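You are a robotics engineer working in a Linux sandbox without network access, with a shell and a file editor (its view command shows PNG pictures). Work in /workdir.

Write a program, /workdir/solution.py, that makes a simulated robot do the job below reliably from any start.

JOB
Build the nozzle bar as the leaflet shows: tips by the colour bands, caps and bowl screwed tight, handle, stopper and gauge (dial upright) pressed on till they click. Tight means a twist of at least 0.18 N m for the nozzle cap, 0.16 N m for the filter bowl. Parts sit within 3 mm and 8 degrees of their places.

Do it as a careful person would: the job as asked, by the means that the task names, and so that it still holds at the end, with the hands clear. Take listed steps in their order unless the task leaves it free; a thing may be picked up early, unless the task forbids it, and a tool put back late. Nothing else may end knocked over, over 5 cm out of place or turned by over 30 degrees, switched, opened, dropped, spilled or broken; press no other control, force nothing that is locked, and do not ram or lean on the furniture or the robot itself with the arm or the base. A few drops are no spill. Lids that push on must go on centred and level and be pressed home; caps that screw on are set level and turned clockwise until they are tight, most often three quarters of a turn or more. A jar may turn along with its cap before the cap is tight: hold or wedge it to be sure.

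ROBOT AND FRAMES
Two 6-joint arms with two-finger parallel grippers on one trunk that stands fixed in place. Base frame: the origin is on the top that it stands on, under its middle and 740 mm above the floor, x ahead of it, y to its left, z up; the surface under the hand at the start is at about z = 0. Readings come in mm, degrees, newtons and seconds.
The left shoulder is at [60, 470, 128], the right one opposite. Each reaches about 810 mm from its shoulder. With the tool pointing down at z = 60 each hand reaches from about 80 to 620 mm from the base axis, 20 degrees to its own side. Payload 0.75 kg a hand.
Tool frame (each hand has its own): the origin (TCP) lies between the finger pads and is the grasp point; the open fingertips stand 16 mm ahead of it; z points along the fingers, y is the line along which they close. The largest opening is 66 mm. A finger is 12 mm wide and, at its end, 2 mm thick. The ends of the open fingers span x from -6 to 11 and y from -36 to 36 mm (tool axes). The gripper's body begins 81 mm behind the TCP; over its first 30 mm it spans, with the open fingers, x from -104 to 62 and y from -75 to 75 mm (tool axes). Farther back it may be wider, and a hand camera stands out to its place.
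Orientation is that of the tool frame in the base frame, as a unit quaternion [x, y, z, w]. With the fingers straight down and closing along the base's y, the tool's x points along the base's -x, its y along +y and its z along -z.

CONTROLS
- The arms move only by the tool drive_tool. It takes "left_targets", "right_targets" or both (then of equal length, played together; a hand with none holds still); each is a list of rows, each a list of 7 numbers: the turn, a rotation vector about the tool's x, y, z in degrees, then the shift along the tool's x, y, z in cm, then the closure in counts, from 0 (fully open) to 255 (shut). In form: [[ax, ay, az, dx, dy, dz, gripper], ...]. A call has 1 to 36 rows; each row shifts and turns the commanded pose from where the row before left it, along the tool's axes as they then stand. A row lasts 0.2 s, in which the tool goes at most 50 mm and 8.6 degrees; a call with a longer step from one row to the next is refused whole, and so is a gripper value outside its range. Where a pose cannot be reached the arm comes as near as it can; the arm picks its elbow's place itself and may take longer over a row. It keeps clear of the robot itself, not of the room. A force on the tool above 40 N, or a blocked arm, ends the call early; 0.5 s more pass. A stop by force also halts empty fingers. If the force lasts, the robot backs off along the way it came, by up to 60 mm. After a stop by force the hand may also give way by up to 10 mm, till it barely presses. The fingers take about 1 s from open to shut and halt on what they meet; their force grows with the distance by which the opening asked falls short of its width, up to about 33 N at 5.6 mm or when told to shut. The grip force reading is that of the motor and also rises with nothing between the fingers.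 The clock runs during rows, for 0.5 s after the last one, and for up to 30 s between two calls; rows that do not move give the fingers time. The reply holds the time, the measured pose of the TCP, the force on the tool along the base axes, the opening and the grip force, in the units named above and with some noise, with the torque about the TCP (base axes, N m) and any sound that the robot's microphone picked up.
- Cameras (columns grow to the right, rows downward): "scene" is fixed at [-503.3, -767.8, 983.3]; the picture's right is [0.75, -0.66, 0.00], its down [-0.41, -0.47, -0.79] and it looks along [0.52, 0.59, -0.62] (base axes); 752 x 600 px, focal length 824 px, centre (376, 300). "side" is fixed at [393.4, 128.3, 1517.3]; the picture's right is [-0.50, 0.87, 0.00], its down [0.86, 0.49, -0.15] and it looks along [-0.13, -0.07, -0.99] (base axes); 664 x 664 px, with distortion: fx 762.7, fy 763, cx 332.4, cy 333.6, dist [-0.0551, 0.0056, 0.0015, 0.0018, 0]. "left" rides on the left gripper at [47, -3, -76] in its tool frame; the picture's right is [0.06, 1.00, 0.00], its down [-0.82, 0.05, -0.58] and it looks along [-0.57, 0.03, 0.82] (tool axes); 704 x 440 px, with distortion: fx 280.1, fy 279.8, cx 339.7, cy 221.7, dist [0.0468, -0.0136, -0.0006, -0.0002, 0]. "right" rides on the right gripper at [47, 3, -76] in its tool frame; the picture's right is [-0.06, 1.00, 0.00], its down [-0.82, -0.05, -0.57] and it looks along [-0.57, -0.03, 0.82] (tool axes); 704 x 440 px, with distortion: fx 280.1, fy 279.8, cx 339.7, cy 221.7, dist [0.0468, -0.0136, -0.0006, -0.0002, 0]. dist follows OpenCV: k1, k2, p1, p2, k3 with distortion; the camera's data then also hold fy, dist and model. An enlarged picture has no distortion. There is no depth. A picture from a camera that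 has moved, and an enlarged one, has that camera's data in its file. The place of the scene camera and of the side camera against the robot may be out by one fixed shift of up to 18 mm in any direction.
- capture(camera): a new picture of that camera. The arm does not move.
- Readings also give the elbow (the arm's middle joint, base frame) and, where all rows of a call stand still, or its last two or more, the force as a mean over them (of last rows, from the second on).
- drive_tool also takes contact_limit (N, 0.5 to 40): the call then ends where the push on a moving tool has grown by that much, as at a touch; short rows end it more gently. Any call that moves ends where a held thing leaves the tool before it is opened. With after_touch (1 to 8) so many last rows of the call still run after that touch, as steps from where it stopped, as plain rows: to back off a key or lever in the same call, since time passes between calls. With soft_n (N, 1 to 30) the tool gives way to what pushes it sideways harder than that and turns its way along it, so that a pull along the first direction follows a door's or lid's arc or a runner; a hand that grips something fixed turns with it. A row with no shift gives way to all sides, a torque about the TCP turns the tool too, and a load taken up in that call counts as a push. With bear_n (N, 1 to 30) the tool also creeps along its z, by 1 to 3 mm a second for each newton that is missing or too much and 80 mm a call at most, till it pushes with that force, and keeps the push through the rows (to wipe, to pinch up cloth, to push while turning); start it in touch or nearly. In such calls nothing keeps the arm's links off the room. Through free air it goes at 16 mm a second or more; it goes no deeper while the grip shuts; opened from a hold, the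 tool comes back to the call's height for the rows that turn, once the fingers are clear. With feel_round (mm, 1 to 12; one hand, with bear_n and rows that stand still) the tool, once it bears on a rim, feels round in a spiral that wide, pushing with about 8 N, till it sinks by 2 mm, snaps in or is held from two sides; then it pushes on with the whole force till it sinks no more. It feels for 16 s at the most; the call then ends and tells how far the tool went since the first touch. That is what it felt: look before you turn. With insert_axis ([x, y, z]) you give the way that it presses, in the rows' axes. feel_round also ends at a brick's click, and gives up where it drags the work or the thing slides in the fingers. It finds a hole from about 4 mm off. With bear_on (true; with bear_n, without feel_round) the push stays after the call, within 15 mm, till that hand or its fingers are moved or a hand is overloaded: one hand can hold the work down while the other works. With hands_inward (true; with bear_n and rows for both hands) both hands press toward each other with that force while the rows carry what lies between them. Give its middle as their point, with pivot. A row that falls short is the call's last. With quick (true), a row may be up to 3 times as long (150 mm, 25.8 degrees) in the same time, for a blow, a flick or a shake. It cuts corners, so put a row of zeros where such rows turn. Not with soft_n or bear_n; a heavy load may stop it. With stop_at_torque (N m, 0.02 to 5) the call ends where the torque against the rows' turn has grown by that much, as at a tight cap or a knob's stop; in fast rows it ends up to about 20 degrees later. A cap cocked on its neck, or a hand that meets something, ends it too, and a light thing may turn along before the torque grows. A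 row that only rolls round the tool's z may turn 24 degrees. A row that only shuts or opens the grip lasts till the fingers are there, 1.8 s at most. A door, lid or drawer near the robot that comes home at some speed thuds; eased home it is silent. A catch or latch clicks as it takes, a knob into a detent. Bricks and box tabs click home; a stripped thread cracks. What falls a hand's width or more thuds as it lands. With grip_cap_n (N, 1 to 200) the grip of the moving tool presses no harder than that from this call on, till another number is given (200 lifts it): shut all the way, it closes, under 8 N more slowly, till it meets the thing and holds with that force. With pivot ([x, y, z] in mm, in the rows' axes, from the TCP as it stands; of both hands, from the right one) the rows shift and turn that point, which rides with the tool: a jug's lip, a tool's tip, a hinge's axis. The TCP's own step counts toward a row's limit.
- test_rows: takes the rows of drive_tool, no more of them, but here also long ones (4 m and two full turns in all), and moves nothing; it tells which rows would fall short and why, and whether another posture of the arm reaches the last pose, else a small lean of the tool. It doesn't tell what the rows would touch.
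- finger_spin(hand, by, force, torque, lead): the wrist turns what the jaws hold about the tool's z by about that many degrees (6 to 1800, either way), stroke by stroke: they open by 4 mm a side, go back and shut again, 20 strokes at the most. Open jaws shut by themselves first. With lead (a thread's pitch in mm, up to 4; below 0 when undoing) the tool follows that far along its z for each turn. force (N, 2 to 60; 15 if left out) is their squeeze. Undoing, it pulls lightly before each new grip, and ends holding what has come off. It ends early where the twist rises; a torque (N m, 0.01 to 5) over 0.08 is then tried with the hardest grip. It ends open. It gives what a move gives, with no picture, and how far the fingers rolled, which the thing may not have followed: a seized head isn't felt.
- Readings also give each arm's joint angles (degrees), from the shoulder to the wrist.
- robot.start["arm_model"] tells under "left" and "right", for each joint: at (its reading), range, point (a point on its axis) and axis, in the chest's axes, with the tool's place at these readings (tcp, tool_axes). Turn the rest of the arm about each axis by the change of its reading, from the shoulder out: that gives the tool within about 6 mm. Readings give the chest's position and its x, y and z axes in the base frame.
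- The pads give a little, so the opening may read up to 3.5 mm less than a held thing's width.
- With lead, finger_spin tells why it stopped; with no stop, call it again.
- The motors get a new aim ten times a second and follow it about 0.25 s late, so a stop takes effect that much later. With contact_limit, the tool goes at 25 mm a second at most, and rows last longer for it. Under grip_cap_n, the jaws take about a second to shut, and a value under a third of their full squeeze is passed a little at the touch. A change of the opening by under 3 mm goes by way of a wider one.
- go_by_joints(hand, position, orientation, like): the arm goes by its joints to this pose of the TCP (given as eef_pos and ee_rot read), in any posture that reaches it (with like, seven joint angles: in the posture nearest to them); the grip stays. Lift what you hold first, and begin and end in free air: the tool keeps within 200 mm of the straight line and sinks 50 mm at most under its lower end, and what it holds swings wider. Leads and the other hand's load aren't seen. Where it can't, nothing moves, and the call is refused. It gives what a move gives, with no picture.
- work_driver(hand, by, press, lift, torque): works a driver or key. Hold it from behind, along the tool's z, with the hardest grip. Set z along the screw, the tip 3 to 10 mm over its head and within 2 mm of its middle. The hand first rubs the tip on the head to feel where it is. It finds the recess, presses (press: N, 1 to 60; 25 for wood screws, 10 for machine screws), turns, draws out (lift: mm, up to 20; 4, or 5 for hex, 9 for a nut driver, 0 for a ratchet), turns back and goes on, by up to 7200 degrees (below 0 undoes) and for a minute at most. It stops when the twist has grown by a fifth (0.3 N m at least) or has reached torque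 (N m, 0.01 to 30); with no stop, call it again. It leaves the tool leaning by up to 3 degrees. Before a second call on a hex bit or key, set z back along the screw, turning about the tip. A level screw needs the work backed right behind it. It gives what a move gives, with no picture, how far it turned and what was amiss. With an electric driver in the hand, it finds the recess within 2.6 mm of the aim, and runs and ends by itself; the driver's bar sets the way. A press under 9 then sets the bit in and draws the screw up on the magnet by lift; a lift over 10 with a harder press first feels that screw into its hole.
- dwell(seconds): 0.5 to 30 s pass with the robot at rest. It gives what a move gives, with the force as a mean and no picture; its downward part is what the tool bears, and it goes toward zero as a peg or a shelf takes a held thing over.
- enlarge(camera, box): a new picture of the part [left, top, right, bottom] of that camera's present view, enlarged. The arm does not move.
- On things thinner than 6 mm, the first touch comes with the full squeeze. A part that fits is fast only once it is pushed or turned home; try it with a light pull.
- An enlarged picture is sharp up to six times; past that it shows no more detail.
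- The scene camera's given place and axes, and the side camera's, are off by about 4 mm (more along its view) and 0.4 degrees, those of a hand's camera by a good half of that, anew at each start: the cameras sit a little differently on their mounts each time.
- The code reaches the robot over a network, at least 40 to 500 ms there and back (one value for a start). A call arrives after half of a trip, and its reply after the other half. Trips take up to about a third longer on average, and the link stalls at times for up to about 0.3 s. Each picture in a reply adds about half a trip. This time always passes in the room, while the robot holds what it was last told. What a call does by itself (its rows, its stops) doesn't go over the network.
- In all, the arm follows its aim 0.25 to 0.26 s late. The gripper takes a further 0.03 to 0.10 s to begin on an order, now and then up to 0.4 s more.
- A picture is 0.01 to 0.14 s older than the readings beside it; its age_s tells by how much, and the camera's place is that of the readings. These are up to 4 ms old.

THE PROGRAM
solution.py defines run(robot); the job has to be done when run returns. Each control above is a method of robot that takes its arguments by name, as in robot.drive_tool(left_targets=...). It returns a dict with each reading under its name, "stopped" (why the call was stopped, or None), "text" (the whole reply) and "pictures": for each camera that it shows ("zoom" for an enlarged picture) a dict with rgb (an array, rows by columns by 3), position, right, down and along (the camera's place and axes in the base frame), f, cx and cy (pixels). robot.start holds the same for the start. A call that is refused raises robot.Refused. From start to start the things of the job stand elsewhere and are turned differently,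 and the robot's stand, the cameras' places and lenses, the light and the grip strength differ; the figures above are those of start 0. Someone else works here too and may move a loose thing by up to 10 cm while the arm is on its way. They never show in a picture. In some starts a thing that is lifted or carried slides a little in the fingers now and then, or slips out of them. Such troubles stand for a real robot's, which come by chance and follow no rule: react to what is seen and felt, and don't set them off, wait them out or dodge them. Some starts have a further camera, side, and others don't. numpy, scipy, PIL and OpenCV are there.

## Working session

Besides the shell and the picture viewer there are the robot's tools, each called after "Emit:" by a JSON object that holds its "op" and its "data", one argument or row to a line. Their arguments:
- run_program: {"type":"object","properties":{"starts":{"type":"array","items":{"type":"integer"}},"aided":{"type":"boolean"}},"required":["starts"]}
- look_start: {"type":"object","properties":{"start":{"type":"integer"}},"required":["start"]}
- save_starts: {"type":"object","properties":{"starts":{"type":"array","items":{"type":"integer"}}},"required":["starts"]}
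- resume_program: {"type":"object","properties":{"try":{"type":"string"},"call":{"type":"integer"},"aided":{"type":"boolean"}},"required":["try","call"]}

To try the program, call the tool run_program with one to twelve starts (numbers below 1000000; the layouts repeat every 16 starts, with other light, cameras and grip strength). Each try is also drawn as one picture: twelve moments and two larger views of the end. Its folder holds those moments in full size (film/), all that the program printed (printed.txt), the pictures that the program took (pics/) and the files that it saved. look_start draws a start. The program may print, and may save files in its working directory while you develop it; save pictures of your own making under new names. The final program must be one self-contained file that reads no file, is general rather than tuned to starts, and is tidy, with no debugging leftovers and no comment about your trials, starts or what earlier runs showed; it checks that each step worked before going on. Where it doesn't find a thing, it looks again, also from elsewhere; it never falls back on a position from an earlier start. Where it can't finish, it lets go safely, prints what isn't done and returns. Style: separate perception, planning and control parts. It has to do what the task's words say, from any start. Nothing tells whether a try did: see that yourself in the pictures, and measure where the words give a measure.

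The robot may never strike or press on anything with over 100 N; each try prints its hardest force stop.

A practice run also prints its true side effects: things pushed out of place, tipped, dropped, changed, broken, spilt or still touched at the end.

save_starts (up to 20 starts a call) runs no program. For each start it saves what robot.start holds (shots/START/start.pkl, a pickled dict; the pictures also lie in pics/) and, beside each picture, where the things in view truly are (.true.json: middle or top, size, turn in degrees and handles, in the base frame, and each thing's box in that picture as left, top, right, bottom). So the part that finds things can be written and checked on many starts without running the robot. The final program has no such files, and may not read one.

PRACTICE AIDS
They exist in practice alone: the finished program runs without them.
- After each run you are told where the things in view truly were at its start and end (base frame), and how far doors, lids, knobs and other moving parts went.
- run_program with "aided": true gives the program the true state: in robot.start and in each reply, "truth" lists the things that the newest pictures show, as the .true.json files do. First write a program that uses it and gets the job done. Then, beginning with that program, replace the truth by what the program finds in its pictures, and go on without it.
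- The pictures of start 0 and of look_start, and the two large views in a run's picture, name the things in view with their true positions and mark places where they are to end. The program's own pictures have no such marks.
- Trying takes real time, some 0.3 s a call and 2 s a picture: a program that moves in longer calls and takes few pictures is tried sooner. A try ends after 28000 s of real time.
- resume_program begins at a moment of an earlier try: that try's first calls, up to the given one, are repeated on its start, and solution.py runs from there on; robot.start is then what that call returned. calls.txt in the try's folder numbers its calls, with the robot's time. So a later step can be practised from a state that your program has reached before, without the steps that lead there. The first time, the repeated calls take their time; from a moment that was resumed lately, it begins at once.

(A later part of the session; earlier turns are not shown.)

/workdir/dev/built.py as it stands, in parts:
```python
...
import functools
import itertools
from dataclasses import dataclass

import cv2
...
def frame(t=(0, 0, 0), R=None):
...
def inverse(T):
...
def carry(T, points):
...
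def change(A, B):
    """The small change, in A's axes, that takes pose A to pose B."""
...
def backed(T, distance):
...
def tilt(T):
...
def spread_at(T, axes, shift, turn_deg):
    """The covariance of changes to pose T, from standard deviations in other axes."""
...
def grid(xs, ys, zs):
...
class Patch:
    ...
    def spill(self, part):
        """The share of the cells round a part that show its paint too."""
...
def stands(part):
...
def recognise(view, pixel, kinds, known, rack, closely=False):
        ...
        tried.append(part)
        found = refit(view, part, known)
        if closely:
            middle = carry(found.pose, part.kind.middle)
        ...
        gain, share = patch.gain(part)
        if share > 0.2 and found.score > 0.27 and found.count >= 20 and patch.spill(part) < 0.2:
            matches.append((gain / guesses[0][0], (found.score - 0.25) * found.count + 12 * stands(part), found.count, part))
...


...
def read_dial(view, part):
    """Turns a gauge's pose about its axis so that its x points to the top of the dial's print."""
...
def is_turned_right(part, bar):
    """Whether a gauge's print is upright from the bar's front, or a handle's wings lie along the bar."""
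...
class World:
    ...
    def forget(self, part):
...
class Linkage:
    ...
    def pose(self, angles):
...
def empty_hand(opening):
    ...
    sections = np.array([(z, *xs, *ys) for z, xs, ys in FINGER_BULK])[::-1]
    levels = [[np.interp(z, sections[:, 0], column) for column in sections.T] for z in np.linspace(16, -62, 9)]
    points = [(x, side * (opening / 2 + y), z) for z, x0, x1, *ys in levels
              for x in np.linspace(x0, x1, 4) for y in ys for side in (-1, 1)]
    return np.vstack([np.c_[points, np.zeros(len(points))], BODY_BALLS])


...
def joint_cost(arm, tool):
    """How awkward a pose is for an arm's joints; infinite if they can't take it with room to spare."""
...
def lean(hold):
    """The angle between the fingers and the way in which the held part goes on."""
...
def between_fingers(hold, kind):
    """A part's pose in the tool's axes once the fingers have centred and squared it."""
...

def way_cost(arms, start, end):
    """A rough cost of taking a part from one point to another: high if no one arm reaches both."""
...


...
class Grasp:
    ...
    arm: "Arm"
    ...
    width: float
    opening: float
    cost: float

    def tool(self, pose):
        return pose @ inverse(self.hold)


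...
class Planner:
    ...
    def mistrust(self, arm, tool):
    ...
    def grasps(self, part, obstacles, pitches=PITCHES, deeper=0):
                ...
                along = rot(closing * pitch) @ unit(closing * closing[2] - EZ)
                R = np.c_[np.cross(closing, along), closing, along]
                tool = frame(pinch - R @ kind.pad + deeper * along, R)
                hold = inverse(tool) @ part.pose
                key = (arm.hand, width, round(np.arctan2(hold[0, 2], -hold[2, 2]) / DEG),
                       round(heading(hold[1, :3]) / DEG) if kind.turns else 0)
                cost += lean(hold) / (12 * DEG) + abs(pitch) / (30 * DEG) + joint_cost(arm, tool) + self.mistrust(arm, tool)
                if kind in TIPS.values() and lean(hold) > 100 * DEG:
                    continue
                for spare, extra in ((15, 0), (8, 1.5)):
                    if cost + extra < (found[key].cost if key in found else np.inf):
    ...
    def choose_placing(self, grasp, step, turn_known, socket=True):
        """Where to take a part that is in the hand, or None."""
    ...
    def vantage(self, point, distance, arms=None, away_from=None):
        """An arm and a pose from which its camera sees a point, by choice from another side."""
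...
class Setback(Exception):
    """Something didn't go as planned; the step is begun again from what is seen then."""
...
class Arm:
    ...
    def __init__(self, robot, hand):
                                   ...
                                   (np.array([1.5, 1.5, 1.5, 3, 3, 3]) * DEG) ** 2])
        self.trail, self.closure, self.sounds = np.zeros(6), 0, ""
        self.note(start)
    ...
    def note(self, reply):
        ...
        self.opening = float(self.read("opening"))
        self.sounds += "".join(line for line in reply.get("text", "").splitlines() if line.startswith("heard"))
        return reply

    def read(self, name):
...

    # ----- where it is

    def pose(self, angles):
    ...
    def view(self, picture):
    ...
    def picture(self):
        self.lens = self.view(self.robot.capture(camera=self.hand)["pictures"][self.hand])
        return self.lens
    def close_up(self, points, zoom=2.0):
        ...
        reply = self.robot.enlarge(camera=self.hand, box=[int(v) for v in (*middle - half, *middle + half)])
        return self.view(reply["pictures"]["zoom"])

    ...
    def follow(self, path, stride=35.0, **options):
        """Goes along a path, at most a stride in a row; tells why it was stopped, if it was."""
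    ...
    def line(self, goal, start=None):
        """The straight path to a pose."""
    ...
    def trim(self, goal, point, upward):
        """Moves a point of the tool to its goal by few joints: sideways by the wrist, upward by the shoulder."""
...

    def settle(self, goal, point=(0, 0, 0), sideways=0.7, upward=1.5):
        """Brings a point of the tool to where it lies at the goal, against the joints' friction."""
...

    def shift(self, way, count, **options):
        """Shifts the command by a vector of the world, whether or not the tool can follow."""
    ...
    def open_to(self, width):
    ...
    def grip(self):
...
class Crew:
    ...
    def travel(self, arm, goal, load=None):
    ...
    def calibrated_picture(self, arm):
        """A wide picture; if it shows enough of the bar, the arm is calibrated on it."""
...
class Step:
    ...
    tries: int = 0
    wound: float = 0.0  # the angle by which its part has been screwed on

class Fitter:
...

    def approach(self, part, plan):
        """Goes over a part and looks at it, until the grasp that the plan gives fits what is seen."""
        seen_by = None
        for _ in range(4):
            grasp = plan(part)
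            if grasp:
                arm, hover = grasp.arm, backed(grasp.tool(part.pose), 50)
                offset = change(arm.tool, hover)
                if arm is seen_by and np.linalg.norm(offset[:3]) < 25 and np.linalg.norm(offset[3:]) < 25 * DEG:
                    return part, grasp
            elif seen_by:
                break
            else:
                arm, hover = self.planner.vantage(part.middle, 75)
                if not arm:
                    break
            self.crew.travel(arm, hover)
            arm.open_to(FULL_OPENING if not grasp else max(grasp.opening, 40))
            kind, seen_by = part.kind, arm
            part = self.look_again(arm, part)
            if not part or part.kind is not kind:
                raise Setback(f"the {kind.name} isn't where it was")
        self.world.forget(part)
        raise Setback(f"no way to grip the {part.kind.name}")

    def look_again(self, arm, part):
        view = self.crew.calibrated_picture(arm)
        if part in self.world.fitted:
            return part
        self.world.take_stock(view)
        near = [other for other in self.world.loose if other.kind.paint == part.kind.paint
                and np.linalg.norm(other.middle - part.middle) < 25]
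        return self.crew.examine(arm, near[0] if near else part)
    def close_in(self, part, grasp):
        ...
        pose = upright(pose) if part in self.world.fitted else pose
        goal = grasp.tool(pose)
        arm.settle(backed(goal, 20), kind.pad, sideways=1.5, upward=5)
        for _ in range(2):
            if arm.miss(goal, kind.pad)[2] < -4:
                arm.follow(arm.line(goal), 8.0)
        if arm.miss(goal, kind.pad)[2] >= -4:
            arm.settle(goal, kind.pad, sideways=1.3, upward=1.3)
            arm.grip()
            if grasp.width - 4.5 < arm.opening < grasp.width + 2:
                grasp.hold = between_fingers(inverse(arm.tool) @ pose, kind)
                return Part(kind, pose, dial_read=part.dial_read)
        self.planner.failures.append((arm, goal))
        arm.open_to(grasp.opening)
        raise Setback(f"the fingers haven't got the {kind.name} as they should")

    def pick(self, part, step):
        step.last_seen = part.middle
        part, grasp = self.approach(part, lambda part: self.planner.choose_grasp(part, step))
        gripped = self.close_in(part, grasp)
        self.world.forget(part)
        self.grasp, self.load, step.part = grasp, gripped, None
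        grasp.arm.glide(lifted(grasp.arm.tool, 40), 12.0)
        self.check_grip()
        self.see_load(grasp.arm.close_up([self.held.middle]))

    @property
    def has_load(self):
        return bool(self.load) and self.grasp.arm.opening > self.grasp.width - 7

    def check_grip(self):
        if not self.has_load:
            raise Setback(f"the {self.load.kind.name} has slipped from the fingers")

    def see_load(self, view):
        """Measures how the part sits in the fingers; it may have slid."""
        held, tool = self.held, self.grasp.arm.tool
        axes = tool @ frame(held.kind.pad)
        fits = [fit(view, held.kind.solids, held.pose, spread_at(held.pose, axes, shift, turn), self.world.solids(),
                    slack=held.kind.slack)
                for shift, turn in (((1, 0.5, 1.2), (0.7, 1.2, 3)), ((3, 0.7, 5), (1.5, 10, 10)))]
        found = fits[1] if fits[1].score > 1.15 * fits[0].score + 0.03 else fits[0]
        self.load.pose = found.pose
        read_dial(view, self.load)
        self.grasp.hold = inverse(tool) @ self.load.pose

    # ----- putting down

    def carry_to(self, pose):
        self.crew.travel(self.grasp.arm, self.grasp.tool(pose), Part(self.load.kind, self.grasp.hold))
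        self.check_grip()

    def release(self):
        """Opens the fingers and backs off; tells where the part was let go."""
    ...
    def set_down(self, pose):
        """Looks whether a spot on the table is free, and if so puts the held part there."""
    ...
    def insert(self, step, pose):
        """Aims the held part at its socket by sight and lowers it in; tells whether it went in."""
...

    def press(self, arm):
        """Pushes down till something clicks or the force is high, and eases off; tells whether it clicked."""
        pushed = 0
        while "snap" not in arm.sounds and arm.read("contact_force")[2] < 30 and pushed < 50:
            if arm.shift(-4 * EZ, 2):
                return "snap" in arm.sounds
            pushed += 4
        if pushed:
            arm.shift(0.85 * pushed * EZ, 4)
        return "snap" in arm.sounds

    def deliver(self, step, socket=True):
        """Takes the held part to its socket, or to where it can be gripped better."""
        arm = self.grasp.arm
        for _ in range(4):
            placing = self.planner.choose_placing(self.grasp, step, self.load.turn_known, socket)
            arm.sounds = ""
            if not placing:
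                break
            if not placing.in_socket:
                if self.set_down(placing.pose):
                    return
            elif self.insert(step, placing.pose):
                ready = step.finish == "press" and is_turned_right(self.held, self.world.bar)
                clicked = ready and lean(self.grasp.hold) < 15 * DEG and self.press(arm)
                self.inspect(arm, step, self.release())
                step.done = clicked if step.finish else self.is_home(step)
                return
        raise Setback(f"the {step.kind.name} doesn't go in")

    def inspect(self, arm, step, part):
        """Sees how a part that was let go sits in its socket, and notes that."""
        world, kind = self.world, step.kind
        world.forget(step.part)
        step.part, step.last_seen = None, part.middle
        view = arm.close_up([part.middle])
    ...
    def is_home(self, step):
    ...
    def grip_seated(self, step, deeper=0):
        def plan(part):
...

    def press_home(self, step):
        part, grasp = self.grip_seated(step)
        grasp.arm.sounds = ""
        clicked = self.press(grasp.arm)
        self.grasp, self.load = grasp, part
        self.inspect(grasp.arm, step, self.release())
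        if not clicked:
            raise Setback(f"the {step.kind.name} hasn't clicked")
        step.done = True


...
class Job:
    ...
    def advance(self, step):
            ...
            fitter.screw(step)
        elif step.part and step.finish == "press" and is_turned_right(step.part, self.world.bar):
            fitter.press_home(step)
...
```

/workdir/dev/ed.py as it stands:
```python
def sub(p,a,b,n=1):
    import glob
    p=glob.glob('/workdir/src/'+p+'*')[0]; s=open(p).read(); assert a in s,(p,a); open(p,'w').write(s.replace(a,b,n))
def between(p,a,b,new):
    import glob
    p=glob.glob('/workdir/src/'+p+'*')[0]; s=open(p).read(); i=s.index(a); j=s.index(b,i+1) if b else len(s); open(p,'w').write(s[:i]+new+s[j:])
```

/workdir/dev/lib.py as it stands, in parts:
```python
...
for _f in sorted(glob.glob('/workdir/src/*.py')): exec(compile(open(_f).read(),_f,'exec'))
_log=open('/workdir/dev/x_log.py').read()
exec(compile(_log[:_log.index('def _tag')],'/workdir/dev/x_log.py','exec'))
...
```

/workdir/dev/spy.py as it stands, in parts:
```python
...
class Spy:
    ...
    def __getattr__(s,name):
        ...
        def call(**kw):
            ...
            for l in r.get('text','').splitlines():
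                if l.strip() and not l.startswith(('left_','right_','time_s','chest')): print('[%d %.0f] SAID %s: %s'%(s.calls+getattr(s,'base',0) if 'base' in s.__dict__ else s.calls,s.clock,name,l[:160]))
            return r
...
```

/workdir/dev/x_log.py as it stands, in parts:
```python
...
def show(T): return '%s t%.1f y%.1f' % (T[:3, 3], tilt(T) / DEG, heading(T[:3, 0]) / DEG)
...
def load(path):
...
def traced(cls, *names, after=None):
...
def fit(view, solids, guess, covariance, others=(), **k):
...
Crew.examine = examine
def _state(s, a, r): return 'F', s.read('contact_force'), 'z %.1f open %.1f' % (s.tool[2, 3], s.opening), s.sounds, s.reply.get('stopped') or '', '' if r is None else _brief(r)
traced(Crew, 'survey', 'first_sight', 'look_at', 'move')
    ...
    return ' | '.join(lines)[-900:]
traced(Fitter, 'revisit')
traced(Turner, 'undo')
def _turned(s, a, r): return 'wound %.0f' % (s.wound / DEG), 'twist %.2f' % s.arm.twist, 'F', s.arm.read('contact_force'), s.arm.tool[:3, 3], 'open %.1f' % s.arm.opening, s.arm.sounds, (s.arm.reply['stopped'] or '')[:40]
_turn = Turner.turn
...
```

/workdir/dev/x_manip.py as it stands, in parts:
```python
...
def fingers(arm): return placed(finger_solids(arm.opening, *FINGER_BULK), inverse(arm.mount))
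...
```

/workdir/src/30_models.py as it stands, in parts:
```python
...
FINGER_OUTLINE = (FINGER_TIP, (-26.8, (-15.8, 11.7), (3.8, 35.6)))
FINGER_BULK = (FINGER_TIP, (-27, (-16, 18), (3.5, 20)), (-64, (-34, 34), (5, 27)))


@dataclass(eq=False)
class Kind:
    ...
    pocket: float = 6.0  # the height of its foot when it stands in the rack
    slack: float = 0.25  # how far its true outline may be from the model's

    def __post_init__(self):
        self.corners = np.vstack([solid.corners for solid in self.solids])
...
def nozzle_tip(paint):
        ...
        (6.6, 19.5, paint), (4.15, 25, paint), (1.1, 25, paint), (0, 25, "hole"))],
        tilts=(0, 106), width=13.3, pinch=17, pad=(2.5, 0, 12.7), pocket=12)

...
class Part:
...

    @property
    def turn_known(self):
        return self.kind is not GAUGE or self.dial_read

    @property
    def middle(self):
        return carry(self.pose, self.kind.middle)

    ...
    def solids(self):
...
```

Emit:
{"op": "run_program", "data": {
  "starts": [48,49,51,52]
}}

```text
start 48: the program ran to its end; ended at 209 s after 146 calls; force stops 0; side effects: none; picture: runs/025_start48/film.png
truly, at the start (base frame, mm): strainer middle [107.0, 161.0, 16.0], turned 35.0 degrees; strainer middle [453.0, 75.0, 16.0], turned 58.0 degrees; strainer middle [138.0, 17.0, 16.0], turned 44.0 degrees; strainer middle [268.0, -390.0, 16.0], turned 162.0 degrees; blue nozzle tip middle [310.0, 233.0, 13.0], turned 104.0 degrees; blue nozzle tip middle [298.0, -90.0, 13.0], turned -14.0 degrees; yellow nozzle tip middle [318.0, 185.0, 13.0], turned 144.0 degrees; yellow nozzle tip middle [185.0, 16.0, 13.0], turned -104.0 degrees; filter screen middle [446.0, 262.0, 29.0], turned -154.0 degrees; nozzle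 cap middle [219.0, 457.0, 12.0], turned -47.0 degrees; nozzle cap middle [313.0, 363.0, 12.0], turned -161.0 degrees; nozzle cap middle [297.0, -269.0, 12.0], turned 55.0 degrees; nozzle cap middle [147.0, -261.0, 12.0], turned -154.0 degrees; filter bowl middle [405.0, 519.0, 30.0], turned -80.0 degrees; valve handle middle [415.0, -152.0, 8.0], turned 41.0 degrees; pressure gauge middle [323.0, 50.0, 20.0], turned -85.0 degrees
truly, at the end (base frame, mm): strainer middle [107.0, 161.0, 16.0], turned 35.0 degrees; strainer middle [453.0, 75.0, 16.0], turned 58.0 degrees; strainer middle [138.0, 17.0, 16.0], turned 44.0 degrees; strainer middle [268.0, -390.0, 16.0], turned 162.0 degrees; blue nozzle tip middle [310.0, 233.0, 13.0], turned 104.0 degrees; blue nozzle tip middle [298.0, -90.0, 13.0], turned -14.0 degrees; yellow nozzle tip middle [318.0, 185.0, 13.0], turned 144.0 degrees; yellow nozzle tip middle [185.0, 16.0, 13.0], turned -104.0 degrees; filter screen middle [446.0, 262.0, 29.0], turned -154.0 degrees; nozzle cap middle [219.0, 457.0, 12.0], turned -47.0 degrees; nozzle cap middle [313.0, 363.0, 12.0], turned -161.0 degrees; nozzle cap middle [297.0, -269.0, 12.0], turned 55.0 degrees; nozzle cap middle [147.0, -261.0, 12.0], turned -154.0 degrees; filter bowl middle [405.0, 519.0, 30.0], turned -80.0 degrees; valve handle middle [415.0, -152.0, 8.0], turned 41.0 degrees; pressure gauge middle [323.0, 50.0, 20.0], turned -85.0 degrees
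04:55:51 real 157 cpu 9 {'drive_tool': '114 117s sim 209', 'enlarge': '2 2s sim 0', 'capture': '30 29s sim 0'} 4(20.5), np.float64(0.7)), (np.float64(19.3), np.float64(3.1)), (np.float64(19.2), np.float64(5.4))] | TOUCH right 52 kin z 18.8 cam z 16.2 sd 23.4 score 0.67 up [-78.   0. -63.] [(np.float64(23.0), np.float64(0.6)), (np.float64(22.0), np.float64(-0.7)), (np.float64(20.4), np.float64(-0.2)), (np.float64(19.6), np.float64(0.3)), (np.float64(18.8), np.float64(4.9))] | TOUCH right -24 kin z 17.1 cam z 17.1 sd 306.4 score 0.00 up [ 41.   0. -91.] [(np.float64(21.2), np.float64(0.0)), (np.float64(19.8), np.float64(-1.0)), (np.float64(18.5), np.float64(0.0)), (np.float64(17.0), np.float64(2.6)), (np.float64(17.1), np.float64(6.2))] | TOUCH right -35 kin z 16.5 cam z 16.5 sd 243.7 score 0.00 up [ 57.   0. -82.] [(np.float64(21.9), np.float64(0.0)), (np.float64(20.2), np.float64(-0.1)), (np.float64(19.7), np.float64(0.2)), (np.float64(17.3), np.float64(0.8)), (np.float64(16.5), np.float64(4.4))]

start 49: the program ran to its end; ended at 247 s after 159 calls; force stops 0; side effects: none; picture: runs/025_start49/film.png
truly, at the start (base frame, mm): strainer middle [129.0, 112.0, 16.0], turned 7.0 degrees; strainer middle [209.0, 145.0, 16.0], turned 136.0 degrees; strainer middle [369.0, 68.0, 16.0], turned 86.0 degrees; strainer middle [135.0, -316.0, 16.0], turned -153.0 degrees; blue nozzle tip middle [220.0, 249.0, 13.0], turned -84.0 degrees; blue nozzle tip middle [256.0, -114.0, 13.0], turned 144.0 degrees; yellow nozzle tip middle [341.0, 220.0, 13.0], turned -10.0 degrees; yellow nozzle tip middle [346.0, -39.0, 13.0], turned 173.0 degrees; filter screen middle [432.0, 523.0, 29.0], turned 138.0 degrees; nozzle cap middle [452.0, 350.0, 12.0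], turned -76.0 degrees; nozzle cap middle [447.0, 444.0, 12.0], turned -46.0 degrees; nozzle cap middle [207.0, -201.0, 12.0], turned 132.0 degrees; nozzle cap middle [190.0, -316.0, 12.0], turned -12.0 degrees; filter bowl middle [601.0, 341.0, 30.0], turned -142.0 degrees; valve handle middle [342.0, -284.0, 8.0], turned -170.0 degrees; pressure gauge middle [203.0, 70.0, 20.0], turned 105.0 degrees
truly, at the end (base frame, mm): strainer middle [129.0, 112.0, 16.0], turned 7.0 degrees; strainer middle [209.0, 145.0, 16.0], turned 136.0 degrees; strainer middle [369.0, 68.0, 16.0], turned 86.0 degrees; strainer middle [135.0, -316.0, 16.0], turned -153.0 degrees; blue nozzle tip middle [220.0, 249.0, 13.0], turned -84.0 degrees; blue nozzle tip middle [256.0, -114.0, 13.0], turned 144.0 degrees; yellow nozzle tip middle [341.0, 220.0, 13.0], turned -10.0 degrees; yellow nozzle tip middle [346.0, -39.0, 13.0], turned 173.0 degrees; filter screen middle [432.0, 523.0, 29.0], turned 138.0 degrees; nozzle cap middle [452.0, 350.0, 12.0], turned -76.0 degrees; nozzle cap middle [447.0, 444.0, 12.0], turned -46.0 degrees; nozzle cap middle [207.0, -201.0, 12.0], turned 132.0 degrees; nozzle cap middle [190.0, -316.0, 12.0], turned -12.0 degrees; filter bowl middle [601.0, 341.0, 30.0], turned -142.0 degrees; valve handle middle [342.0, -284.0, 8.0], turned -170.0 degrees; pressure gauge middle [203.0, 70.0, 20.0], turned 105.0 degrees
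04:55:55 real 178 cpu 9 {'drive_tool': '125 135s sim 247', 'enlarge': '2 2s sim 0', 'capture': '32 33s sim 0'} core 0.35 up [-71.   1. -70.] [(np.float64(19.3), np.float64(-0.6)), (np.float64(18.1), np.float64(-1.2)), (np.float64(17.4), np.float64(2.1)), (np.float64(17.4), np.float64(3.4)), (np.float64(17.4), np.float64(6.6))] | TOUCH right 52 kin z 16.8 cam z 17.6 sd 1.9 score 0.36 up [-79.  -0. -62.] [(np.float64(19.4), np.float64(0.4)), (np.float64(17.4), np.float64(-0.7)), (np.float64(16.9), np.float64(1.6)), (np.float64(16.9), np.float64(3.1)), (np.float64(16.8), np.float64(6.9))] | TOUCH right -24 kin z 15.9 cam z 18.1 sd 3.0 score 0.32 up [ 41.  -0. -91.] [(np.float64(19.2), np.float64(-1.5)), (np.float64(17.4), np.float64(-1.0)), (np.float64(16.0), np.float64(2.2)), (np.float64(15.9), np.float64(3.8)), (np.float64(15.9), np.float64(5.6))] | TOUCH right -35 kin z 21.7 cam z 23.6 sd 6.0 score 0.32 up [ 58.  -1. -82.] [(np.float64(23.4), np.float64(0.7)), (np.float64(21.7), np.float64(5.6))]

start 51: the program ran to its end; ended at 212 s after 149 calls; force stops 0; side effects: none; picture: runs/025_start51/film.png
truly, at the start (base frame, mm): strainer middle [307.0, 353.0, 16.0], turned 177.0 degrees; strainer middle [382.0, 153.0, 16.0], turned 116.0 degrees; strainer middle [583.0, -207.0, 16.0], turned -3.0 degrees; strainer middle [464.0, -53.0, 16.0], turned 4.0 degrees; blue nozzle tip middle [235.0, 193.0, 13.0], turned -173.0 degrees; blue nozzle tip middle [239.0, -68.0, 13.0], turned 138.0 degrees; yellow nozzle tip middle [333.0, 161.0, 13.0], turned 21.0 degrees; yellow nozzle tip middle [365.0, -27.0, 13.0], turned -55.0 degrees; filter screen middle [492.0, 213.0, 29.0], turned 2.0 degrees; nozzle cap middle [114.0, 349.0, 12.0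], turned -75.0 degrees; nozzle cap middle [346.0, 494.0, 12.0], turned 66.0 degrees; nozzle cap middle [306.0, -271.0, 12.0], turned -6.0 degrees; nozzle cap middle [301.0, -331.0, 12.0], turned 6.0 degrees; filter bowl middle [540.0, 459.0, 30.0], turned -105.0 degrees; valve handle middle [537.0, -298.0, 8.0], turned -68.0 degrees; pressure gauge middle [380.0, 27.0, 20.0], turned -1.0 degrees
truly, at the end (base frame, mm): strainer middle [307.0, 353.0, 16.0], turned 177.0 degrees; strainer middle [382.0, 153.0, 16.0], turned 116.0 degrees; strainer middle [583.0, -207.0, 16.0], turned -3.0 degrees; strainer middle [464.0, -53.0, 16.0], turned 4.0 degrees; blue nozzle tip middle [235.0, 193.0, 13.0], turned -173.0 degrees; blue nozzle tip middle [239.0, -68.0, 13.0], turned 138.0 degrees; yellow nozzle tip middle [333.0, 161.0, 13.0], turned 21.0 degrees; yellow nozzle tip middle [365.0, -27.0, 13.0], turned -55.0 degrees; filter screen middle [492.0, 213.0, 29.0], turned 2.0 degrees; nozzle cap middle [114.0, 349.0, 12.0], turned -75.0 degrees; nozzle cap middle [346.0, 494.0, 12.0], turned 66.0 degrees; nozzle cap middle [306.0, -271.0, 12.0], turned -6.0 degrees; nozzle cap middle [301.0, -331.0, 12.0], turned 6.0 degrees; filter bowl middle [540.0, 459.0, 30.0], turned -105.0 degrees; valve handle middle [537.0, -298.0, 8.0], turned -68.0 degrees; pressure gauge middle [380.0, 27.0, 20.0], turned -1.0 degrees
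04:55:52 real 158 cpu 10 {'drive_tool': '117 117s sim 212', 'enlarge': '2 2s sim 0', 'capture': '30 30s sim 0'} 4(22.0), np.float64(0.8)), (np.float64(20.7), np.float64(0.8)), (np.float64(19.9), np.float64(1.6)), (np.float64(19.0), np.float64(6.2))] | TOUCH right 52 kin z 18.4 cam z 17.7 sd 3.9 score 0.31 up [-78.  -0. -62.] [(np.float64(22.2), np.float64(-0.2)), (np.float64(22.0), np.float64(-0.2)), (np.float64(19.7), np.float64(-0.3)), (np.float64(18.5), np.float64(2.6)), (np.float64(18.4), np.float64(7.0))] | TOUCH right -24 kin z 16.4 cam z 16.4 sd 298.5 score 0.00 up [ 41.   1. -91.] [(np.float64(20.5), np.float64(-0.1)), (np.float64(18.8), np.float64(1.1)), (np.float64(16.9), np.float64(0.1)), (np.float64(16.4), np.float64(4.0)), (np.float64(16.4), np.float64(9.4))] | TOUCH right -35 kin z 21.6 cam z 21.6 sd 296.0 score 0.00 up [ 58.   0. -82.] [(np.float64(24.8), np.float64(1.3)), (np.float64(22.6), np.float64(1.1)), (np.float64(22.1), np.float64(2.0)), (np.float64(21.6), np.float64(10.6))]

start 52: the program ran to its end; ended at 239 s after 147 calls; force stops 0; side effects: none; picture: runs/025_start52/film.png
truly, at the start (base frame, mm): strainer middle [474.0, 166.0, 16.0], turned -166.0 degrees; strainer middle [614.0, 296.0, 16.0], turned 82.0 degrees; strainer middle [261.0, -349.0, 16.0], turned 150.0 degrees; strainer middle [478.0, -76.0, 16.0], turned -13.0 degrees; blue nozzle tip middle [359.0, 208.0, 13.0], turned 39.0 degrees; blue nozzle tip middle [260.0, -119.0, 13.0], turned -90.0 degrees; yellow nozzle tip middle [295.0, 155.0, 25.0], turned -90.0 degrees; yellow nozzle tip middle [342.0, -56.0, 13.0], turned -120.0 degrees; filter screen middle [493.0, -1.0, 29.0], turned 146.0 degrees; nozzle cap middle [122.0, 343.0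, 12.0], turned 128.0 degrees; nozzle cap middle [273.0, 413.0, 12.0], turned -21.0 degrees; nozzle cap middle [271.0, -246.0, 12.0], turned -83.0 degrees; nozzle cap middle [369.0, -334.0, 12.0], turned -173.0 degrees; filter bowl middle [498.0, 403.0, 30.0], turned -94.0 degrees; valve handle middle [456.0, -292.0, 8.0], turned 96.0 degrees; pressure gauge middle [181.0, 46.0, 20.0], turned -27.0 degrees
truly, at the end (base frame, mm): strainer middle [474.0, 166.0, 16.0], turned -166.0 degrees; strainer middle [614.0, 296.0, 16.0], turned 82.0 degrees; strainer middle [261.0, -349.0, 16.0], turned 150.0 degrees; strainer middle [478.0, -76.0, 16.0], turned -13.0 degrees; blue nozzle tip middle [359.0, 208.0, 13.0], turned 39.0 degrees; blue nozzle tip middle [260.0, -119.0, 13.0], turned -90.0 degrees; yellow nozzle tip middle [295.0, 155.0, 25.0], turned -90.0 degrees; yellow nozzle tip middle [342.0, -56.0, 13.0], turned -120.0 degrees; filter screen middle [493.0, -1.0, 29.0], turned 146.0 degrees; nozzle cap middle [122.0, 343.0, 12.0], turned 128.0 degrees; nozzle cap middle [273.0, 413.0, 12.0], turned -21.0 degrees; nozzle cap middle [271.0, -247.0, 12.0], turned -83.0 degrees; nozzle cap middle [369.0, -334.0, 12.0], turned -173.0 degrees; filter bowl middle [498.0, 403.0, 30.0], turned -94.0 degrees; valve handle middle [456.0, -292.0, 8.0], turned 96.0 degrees; pressure gauge middle [181.0, 46.0, 20.0], turned -27.0 degrees
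04:55:55 real 174 cpu 9 {'drive_tool': '114 127s sim 238', 'enlarge': '2 3s sim 0', 'capture': '31 35s sim 0'} 23.5), np.float64(1.4)), (np.float64(22.2), np.float64(0.7)), (np.float64(21.2), np.float64(1.3)), (np.float64(19.3), np.float64(3.4)), (np.float64(19.2), np.float64(5.3))] | TOUCH right 52 kin z 18.5 cam z 16.7 sd 18.9 score 0.35 up [-79.  -3. -61.] [(np.float64(21.9), np.float64(-0.8)), (np.float64(20.6), np.float64(-0.8)), (np.float64(18.6), np.float64(-0.2)), (np.float64(18.5), np.float64(3.9)), (np.float64(18.5), np.float64(6.0))] | TOUCH right -24 kin z 17.4 cam z 17.4 sd 295.7 score 0.00 up [ 41.   0. -91.] [(np.float64(20.4), np.float64(-0.3)), (np.float64(19.7), np.float64(-0.3)), (np.float64(17.9), np.float64(-1.2)), (np.float64(17.4), np.float64(3.8)), (np.float64(17.4), np.float64(8.3))] | TOUCH right -35 kin z 25.1 cam z 25.1 sd 294.0 score 0.00 up [ 58.   0. -81.] [(np.float64(25.0), np.float64(1.3)), (np.float64(25.0), np.float64(3.5)), (np.float64(25.1), np.float64(8.4))]
```

```bash
cd /workdir; grep -h "TOUCH\|skip\|setback" runs/025_*/log.txt | sed 's/\[(np.*//' | sort -k3,3n -s | cut -c1-110; grep -h SAID runs/025_*/log.txt | sed 's/^\[[0-9 ]*\]//' | cut -c1-70 | sort | uniq -c | sort -rn | head
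```

```text
TOUCH right -35 kin z 16.5 cam z 16.5 sd 243.7 score 0.00 up [ 57.   0. -82.] 
TOUCH left -35 kin z 22.4 cam z 24.0 sd 2.0 score 0.23 up [ 57.   1. -82.] 
TOUCH right -35 kin z 21.7 cam z 23.6 sd 6.0 score 0.32 up [ 58.  -1. -82.] 
TOUCH right -35 kin z 21.6 cam z 21.6 sd 296.0 score 0.00 up [ 58.   0. -82.] 
TOUCH right -35 kin z 25.1 cam z 25.1 sd 294.0 score 0.00 up [ 58.   0. -81.] 
TOUCH left -24 kin z 17.2 cam z 18.4 sd 3.1 score 0.27 up [ 41.   1. -91.] 
TOUCH right -24 kin z 17.1 cam z 17.1 sd 306.4 score 0.00 up [ 41.   0. -91.] 
TOUCH left -24 kin z 16.9 cam z 18.5 sd 2.9 score 0.23 up [ 40.   1. -91.] 
TOUCH right -24 kin z 15.9 cam z 18.1 sd 3.0 score 0.32 up [ 41.  -0. -91.] 
TOUCH left -24 kin z 16.7 cam z 17.6 sd 3.8 score 0.12 up [ 40.   1. -91.] 
TOUCH right -24 kin z 16.4 cam z 16.4 sd 298.5 score 0.00 up [ 41.   1. -91.] 
TOUCH left -24 kin z 17.0 cam z 17.7 sd 2.4 score 0.36 up [ 41.  -0. -91.] 
TOUCH right -24 kin z 17.4 cam z 17.4 sd 295.7 score 0.00 up [ 41.   0. -91.] 
TOUCH left 0 kin z 16.7 cam z 17.0 sd 4.5 score 0.57 up [  -0.    0. -100.] 
skip -35
TOUCH right 0 kin z 16.7 cam z 16.7 sd 277.7 score 0.00 up [  -0.    0. -100.] 
TOUCH left 0 kin z 16.6 cam z 17.8 sd 4.9 score 0.61 up [  -0.   -0. -100.] 
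TOUCH right 0 kin z 16.1 cam z 18.1 sd 4.9 score 0.65 up [  -0.    1. -100.] 
TOUCH left 0 kin z 16.5 cam z 17.5 sd 5.8 score 0.55 up [   0.   -0. -100.] 
skip -35
TOUCH right 0 kin z 16.3 cam z 16.3 sd 303.3 score 0.00 up [   0.    0. -100.] 
TOUCH left 0 kin z 16.9 cam z 17.3 sd 4.4 score 0.65 up [   0.    0. -100.] 
skip -35
TOUCH right 0 kin z 17.0 cam z 17.0 sd 226.9 score 0.00 up [   0.    0. -100.] 
TOUCH left 24 kin z 19.0 cam z 18.8 sd 2.2 score 0.50 up [-41.  -0. -91.] 
TOUCH right 24 kin z 18.9 cam z 17.8 sd 29.0 score 0.32 up [-41.  -1. -91.] 
TOUCH left 24 kin z 19.1 cam z 19.6 sd 2.4 score 0.53 up [-42.  -0. -91.] 
TOUCH right 24 kin z 17.9 cam z 19.4 sd 1.1 score 0.39 up [-40.   0. -91.] 
TOUCH left 24 kin z 18.7 cam z 19.5 sd 1.9 score 0.41 up [-40.  -1. -92.] 
TOUCH right 24 kin z 18.9 cam z 19.3 sd 6.7 score 0.52 up [-41.  -1. -91.] 
TOUCH left 24 kin z 19.2 cam z 19.4 sd 1.9 score 0.53 up [-42.  -0. -91.] 
TOUCH right 24 kin z 19.1 cam z 19.5 sd 10.6 score 0.29 up [-42.   0. -91.] 
TOUCH left 45 kin z 19.0 cam z 18.8 sd 3.2 score 0.39 up [-70.  -1. -71.] 
TOUCH right 45 kin z 19.2 cam z 16.2 sd 184.8 score 0.71 up [-70.  -0. -71.] 
TOUCH left 45 kin z 18.9 cam z 18.9 sd 2.2 score 0.51 up [-70.  -0. -71.] 
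TOUCH right 45 kin z 17.4 cam z 18.1 sd 1.2 score 0.35 up [-71.   1. -70.] 
TOUCH left 45 kin z 18.6 cam z 18.9 sd 2.3 score 0.43 up [-71.  -0. -71.] 
TOUCH right 45 kin z 19.0 cam z 18.5 sd 6.1 score 0.44 up [-70.   0. -72.] 
TOUCH left 45 kin z 18.4 cam z 18.7 sd 2.1 score 0.35 up [-71.  -0. -70.] 
TOUCH right 45 kin z 19.2 cam z 18.4 sd 17.6 score 0.33 up [-71.  -2. -70.] 
TOUCH left 52 kin z 18.3 cam z 17.9 sd 4.9 score 0.34 up [-78.  -1. -63.] 
TOUCH right 52 kin z 18.8 cam z 16.2 sd 23.4 score 0.67 up [-78.   0. -63.] 
TOUCH left 52 kin z 18.3 cam z 17.8 sd 4.6 score 0.34 up [-79.  -1. -62.] 
TOUCH right 52 kin z 16.8 cam z 17.6 sd 1.9 score 0.36 up [-79.  -0. -62.] 
TOUCH left 52 kin z 18.0 cam z 17.4 sd 2.1 score 0.29 up [-79.  -0. -62.] 
TOUCH right 52 kin z 18.4 cam z 17.7 sd 3.9 score 0.31 up [-78.  -0. -62.] 
TOUCH left 52 kin z 17.7 cam z 17.8 sd 3.8 score 0.27 up [-80.   1. -61.] 
TOUCH right 52 kin z 18.5 cam z 16.7 sd 18.9 score 0.35 up [-79.  -3. -61.] 
    123  SAID capture: taken
     39  SAID drive_tool: right joints allow a turn about the tool's z of: [14
     32  SAID drive_tool: right joints allow a turn about the tool's z of: [12
     29  SAID drive_tool: right joints allow a turn about the tool's z of: [30
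     27  SAID drive_tool: left joints allow a turn about the tool's z of: [270
     27  SAID drive_tool: left joints allow a turn about the tool's z of: [230
     27  SAID drive_tool: left joints allow a turn about the tool's z of: [200
     26  SAID drive_tool: left joints allow a turn about the tool's z of: [220
     23  SAID drive_tool: right joints allow a turn about the tool's z of: [70
     22  SAID drive_tool: right joints allow a turn about the tool's z of: [11
```

```bash
cd /workdir/dev; cp -r ../src ../src_bak_025; python3 - <<'E'
from ed import *
s=open('spy.py').read()
s=s.replace("""('left_','right_','time_s','chest')): print""","""('left_','right_','time_s','chest','taken','left joints allow','right joints allow')): print""")
open('spy.py','w').write(s)

# models
sub('30_','''FINGER_BULK = (FINGER_TIP, (-27, (-16, 18), (3.5, 20)), (-64, (-34, 34), (5, 27)))
''','''FINGER_BULK = (FINGER_TIP, (-27, (-16, 18), (3.5, 20)), (-64, (-34, 34), (5, 27)))
# The clear pads reach beyond what shows of the fingers.
PAD_END, PAD_XS = 16.7, (-5.5, 10.0)
''')
sub('30_','''    slack: float = 0.25  # how far its true outline may be from the model's
''','''    slack: float = 0.25  # how far its true outline may be from the model's
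    deepest: float = -np.inf  # the height on its axis above which the fingers clear a flange
''')
sub('30_','tilts=(0, 106), width=13.3, pinch=17, pad=(2.5, 0, 12.7), pocket=12)','tilts=(0, 105, 51), width=13.3, pinch=17.5, pad=(2.5, 0, 12.5), pocket=12, deepest=10.6)')
sub('30_','The clear pads reach','The pads reach')

# planner
sub('65_','''    points = [(x, side * (opening / 2 + y), z) for z, x0, x1, *ys in levels
              for x in np.linspace(x0, x1, 4) for y in ys for side in (-1, 1)]
''','''    points = [(x, side * (opening / 2 + y), z) for z, x0, x1, *ys in [(PAD_END, *PAD_XS, 0, 2), *levels]
              for x in np.linspace(x0, x1, 4) for y in ys for side in (-1, 1)]
''')
sub('65_','np.linspace(16, -62, 9)]','np.linspace(8, -64, 8)]')
sub('65_','''def way_cost(''','''def pinching(part, pinch, R, width, deeper):
    """The tool's pose, turned as R, with a point of a part between the pads. It is drawn back as far
    as the part's flange and the table ask; also tells how deep the point then lies in the pads."""
    tool = frame(pinch - R @ part.kind.pad + deeper * R[:, 2], R)
    ends, axis = grid(PAD_XS, (-width / 2 - 4, width / 2 + 4), [PAD_END]), part.pose[:3, 2]
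    tool[:3, 3] += axis * max(part.kind.deepest - ((carry(tool, ends) - part.pose[:3, 3]) @ axis).min(), 0)
    tool[2, 3] -= min(carry(tool, ends)[:, 2].min(), 0)
    return tool, PAD_END - (pinch - tool[:3, 3]) @ R[:, 2]


def way_cost(''')
sub('65_','''                R = np.c_[np.cross(closing, along), closing, along]
                tool = frame(pinch - R @ kind.pad + deeper * along, R)
                hold = inverse(tool) @ part.pose
''','''                tool, bite = pinching(part, pinch, np.c_[np.cross(closing, along), closing, along], width, deeper)
                hold = inverse(tool) @ part.pose
                if bite < 0.8 or kind in TIPS.values() and lean(hold) > 100 * DEG:
                    continue
''')
sub('65_','''                cost += lean(hold) / (12 * DEG) + abs(pitch) / (30 * DEG) + joint_cost(arm, tool) + self.mistrust(arm, tool)
                if kind in TIPS.values() and lean(hold) > 100 * DEG:
                    continue
''','''                cost += lean(hold) / (12 * DEG) + abs(pitch) / (30 * DEG) + max(3 - bite, 0)
                cost += joint_cost(arm, tool) + self.mistrust(arm, tool)
''')

# arm: sounds and force
sub('70_','self.trail, self.closure, self.sounds = np.zeros(6), 0, ""','self.trail, self.closure, self.latched = np.zeros(6), 0, False')
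sub('70_','''        self.sounds += "".join(line for line in reply.get("text", "").splitlines() if line.startswith("heard"))
        return reply
''','''        return self.listen(reply)

    def listen(self, reply):
        """Notes a catch that snaps in or pops out again."""
        for sound in re.findall("snap|pop", " ".join(re.findall("heard.*", reply.get("text", "")))):
            self.latched = sound == "snap"
        return reply
''')
sub('00_','import itertools\n','import itertools\nimport re\n')
sub('70_','self.robot.capture(camera=self.hand)["pictures"]','self.listen(self.robot.capture(camera=self.hand))["pictures"]')
sub('70_','return self.view(reply["pictures"]["zoom"])','return self.view(self.listen(reply)["pictures"]["zoom"])')
sub('70_','''    # ----- where it is
''','''    @property
    def push(self):
        """The force with which the tool bears down on something."""
        return self.read("contact_force")[2]

    # ----- where it is
''')
between('70_','    def settle(','    def shift(','''    def settle(self, goal, point=(0, 0, 0), sideways=0.7, upward=1.5, most_push=None):
        """Brings a point of the tool to where it lies at the goal, against the joints' friction,
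        unless the tool comes to bear on something."""
        most_push = self.push + 9 if most_push is None else most_push
        for _ in range(6):
            miss = self.miss(goal, point)
            askew = np.linalg.norm(change(self.tool, goal)[3:])
            if self.push > most_push and miss[2] < 0:
                return
            if np.hypot(*miss[:2]) > 3.5 or abs(miss[2]) > 6 or askew > 2 * DEG:
                stopped = self.follow(self.line(goal), 12.0)
            elif np.hypot(*miss[:2]) > sideways or abs(miss[2]) > upward:
                stopped = self.trim(goal, point, abs(miss[2]) > upward)
            else:
                return
            if stopped:
                raise Setback(stopped)

''')

# fitter
between('80_','    def approach(','    def look_again(','''    def approach(self, part, plan):
        """Looks at a part from above until the plan gives a grasp for what is seen, and goes over it."""
        seen_by = None
        for _ in range(4):
            grasp = plan(part)
            if grasp:
                arm, hover = grasp.arm, backed(grasp.tool(part.pose), 50)
                offset = change(arm.tool, hover)
                if arm is seen_by and np.linalg.norm(offset[:3]) < 25 and np.linalg.norm(offset[3:]) < 25 * DEG:
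                    return part, grasp
                if tilt(hover) < 152 * DEG and not stands(part):
                    if seen_by:
                        self.crew.travel(arm, hover)
                        self.crew.calibrated_picture(arm)
                        return part, grasp
                    arm, hover = self.planner.vantage(part.middle, 75)
            elif seen_by:
                break
            else:
                arm, hover = self.planner.vantage(part.middle, 75)
            if not arm:
                break
            self.crew.travel(arm, hover)
            arm.open_to(FULL_OPENING if not grasp else max(grasp.opening, 40))
            kind, seen_by = part.kind, arm
            part = self.look_again(arm, part)
            if not part or part.kind is not kind:
                raise Setback(f"the {kind.name} isn't where it was")
        self.world.forget(part)
        raise Setback(f"no way to grip the {part.kind.name}")

''')
between('80_','        goal = grasp.tool(pose)\n','    def pick(','''        goal = grasp.tool(pose)
        arm.settle(backed(goal, 20), kind.pad, sideways=1.5, upward=5)
        if self.reach_down(arm, goal, kind.pad):
            arm.grip()
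            if arm.opening > grasp.width + 2 and kind.deepest > 0:
                arm.open_to(grasp.opening)
                self.reach_down(arm, frame(2 * pose[:3, 2]) @ arm.tool, kind.pad)
                arm.grip()
            if grasp.width - 4.5 < arm.opening < grasp.width + 2:
                grasp.hold, grasp.score = between_fingers(inverse(arm.tool) @ pose, kind), 0
                return Part(kind, pose, dial_read=part.dial_read)
        self.planner.failures.append((arm, goal))
        arm.open_to(grasp.opening)
        raise Setback(f"the fingers haven't got the {kind.name} as they should")

    def reach_down(self, arm, goal, point):
        """Lowers the open fingers to a pose, or to the table if that is as low; tells whether they got there."""
        touch = arm.push + 4
        for _ in range(2):
            if arm.miss(goal, point)[2] < -4 and arm.push < touch + 3:
                arm.follow(arm.line(goal), 8.0)
        if arm.miss(goal, point)[2] < -4:
            return False
        on_table = carry(goal, grid(PAD_XS, [0], [PAD_END]))[:, 2].min() < 1.5
        arm.settle(goal, point, sideways=0.8 if on_table else 1.3, upward=1.3, most_push=touch)
        for _ in range(3 * on_table):
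            if arm.push < touch - 1:
                arm.shift(-1.5 * EZ, 1)
        return True

''')
between('80_','    def see_load(','    # ----- putting down','''    def see_load(self, view):
        """Measures how the part sits in the fingers; it may have slid or pivoted."""
        grasp, held, others = self.grasp, self.held, self.world.solids()
        axes = grasp.arm.tool @ frame(held.kind.pad)

        def pivoted(pivot, shift, turn):
            guess = axes @ frame(R=rot(EY * pivot * DEG)) @ inverse(axes) @ held.pose
            return fit(view, held.kind.solids, guess, spread_at(guess, axes, shift, turn), others, slack=held.kind.slack)

        found = pivoted(0, (1, 0.5, 1.2), (0.7, 1.2, 3))
        pivots = (0,) if found.score > max(0.85 * grasp.score, 0.18) else (0, -13, 13, -26, 26)
        loose = max((pivoted(pivot, (3, 0.7, 5), (1.5, 10, 10)) for pivot in pivots), key=lambda option: option.score)
        found = loose if loose.score > 1.15 * found.score + 0.03 else found
        self.load.pose, grasp.score = found.pose, max(grasp.score, found.score)
        read_dial(view, self.load)
        grasp.hold = inverse(grasp.arm.tool) @ self.load.pose

''')
sub('65_','''    opening: float
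    cost: float

    def tool''','''    opening: float
    cost: float
    score: float = 0.0  # the best with which the held part's outline has been matched

    def tool''')
between('80_','    def press(','    def inspect(','''    def press(self, arm):
        """Pushes down till something clicks or the force is high, and eases off."""
        pushed = 0
        while not arm.latched and arm.push < 30 and pushed < 50:
            if arm.shift(-4 * EZ, 2):
                return
            pushed += 4
        while pushed > 0 and arm.push > 9:
            way = min(0.5 * arm.push, pushed)
            arm.shift(way * EZ, 3)
            pushed -= way

    def deliver(self, step, socket=True):
        """Takes the held part to its socket, or to where it can be gripped better."""
        arm = self.grasp.arm
        for _ in range(4):
            placing = self.planner.choose_placing(self.grasp, step, self.load.turn_known, socket)
            arm.latched = False
            if not placing:
                break
            if not placing.in_socket:
                if self.set_down(placing.pose):
                    return
            elif self.insert(step, placing.pose):
                step.pressed = (step.finish == "press" and is_turned_right(self.held, self.world.bar)
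                                and lean(self.grasp.hold) < 15 * DEG)
                if step.pressed:
                    self.press(arm)
                self.inspect(arm, step, self.release())
                if step.finish != "screw":
                    step.done = self.is_home(step) and (arm.latched or not step.finish)
                return
        raise Setback(f"the {step.kind.name} doesn't go in")

''')
between('80_','    def press_home(','','''    def press_home(self, step):
        part, grasp = self.grip_seated(step)
        arm = grasp.arm
        self.grasp, self.load, step.pressed, arm.latched = grasp, part, True, False
        self.press(arm)
        self.inspect(arm, step, self.release())
        step.done = arm.latched and self.is_home(step)
        if not step.done:
            raise Setback(f"the {step.kind.name} hasn't clicked")
''')
sub('80_','''    wound: float = 0.0  #''','''    pressed: bool = False  # whether its part has been pressed since it was put on
    wound: float = 0.0  #''')
sub('90_','''        elif step.part and step.finish == "press" and is_turned_right(step.part, self.world.bar):''','''        elif step.part and step.finish == "press" and not step.pressed and is_turned_right(step.part, self.world.bar):''')

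# recognition
sub('55_','''        if share > 0.2 and found.score > 0.27 and found.count >= 20 and patch.spill(part) < 0.2:''','''        least_score = 0.15 if closely and share > 0.45 else 0.27
        if share > 0.2 and found.score > least_score and found.count >= 20 and patch.spill(part) < 0.2:''')
s=open('x_log.py').read()
s=s.replace("s.sounds","'LATCHED'*s.latched").replace("s.arm.sounds, ","")
s=s.replace("traced(Fitter, 'revisit')","traced(Fitter, 'revisit')\ntraced(Fitter, 'reach_down', after=lambda s, a, r: [r, 'miss', a[0].miss(a[1], a[2]), 'F', a[0].read('contact_force')])\ntraced(Fitter, 'see_load', after=lambda s, a, r: ['hold', show(s.grasp.hold)])")
open('x_log.py','w').write(s)
E
grep -n "sounds" ../src/* x_log.py; python3 -c "from lib import *"; python3 t_exam.py '023*'
```

```text
023_start37/f0695_340_examine.pkl valve handle@[ 370.12 -318.64   -0.57] t0.1 y37.3 | old None | new valve handle@[ 369.87 -317.91    0.14] t0.9 y36.8 0.5s
023_start37/f0804_399_examine.pkl pressure gauge@[245.57  10.67   2.88] t0.4 y-11.6 | old pressure gauge@[264.45  21.78   3.49] t34.6 y-38.7 | new pressure gauge@[246.    11.04   1.8 ] t1.1 y-0.5 0.5s
023_start37/f0810_405_examine.pkl pressure gauge@[247.65   9.69   5.79] t0.2 y-0.1 | old None | new pressure gauge@[246.72   8.2    0.78] t0.4 y0.3 0.3s
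023_start37/f0821_410_examine.pkl pressure gauge@[244.13  11.52   3.  ] t0.4 y11.0 | old pressure gauge@[249.06  31.27   3.91] t32.8 y-15.4 | new pressure gauge@[256.16  27.44   1.26] t28.8 y-139.3 0.4s
023_start37/f0824_413_examine.pkl pressure gauge@[249.06  31.27   3.91] t32.8 y-15.4 | old None | new pressure gauge@[244.8   20.39   2.06] t1.3 y-7.1 0.7s
023_start38/f1031_506_examine.pkl stopper@[262.13 -52.35   8.87] t89.2 y-179.9 | old None | new stopper@[421.6  -29.47  14.34] t88.9 y-135.0 0.5s
023_start41/f0674_343_examine.pkl valve handle@[168.62  41.69  -1.22] t0.3 y90.7 | old None | new valve handle@[168.43  41.51  -1.17] t1.3 y90.4 0.4s
023_start45/f0098_088_examine.pkl strainer@[284.38  98.01   0.02] t0.2 y0.0 | old None | new strainer@[285.13  98.36   0.66] t0.2 y0.0 0.6s
023_start45/f0109_096_examine.pkl strainer@[284.54  98.58  -0.18] t0.0 y-0.0 | old None | new strainer@[284.16  98.05   1.19] t1.1 y0.1 0.6s
```

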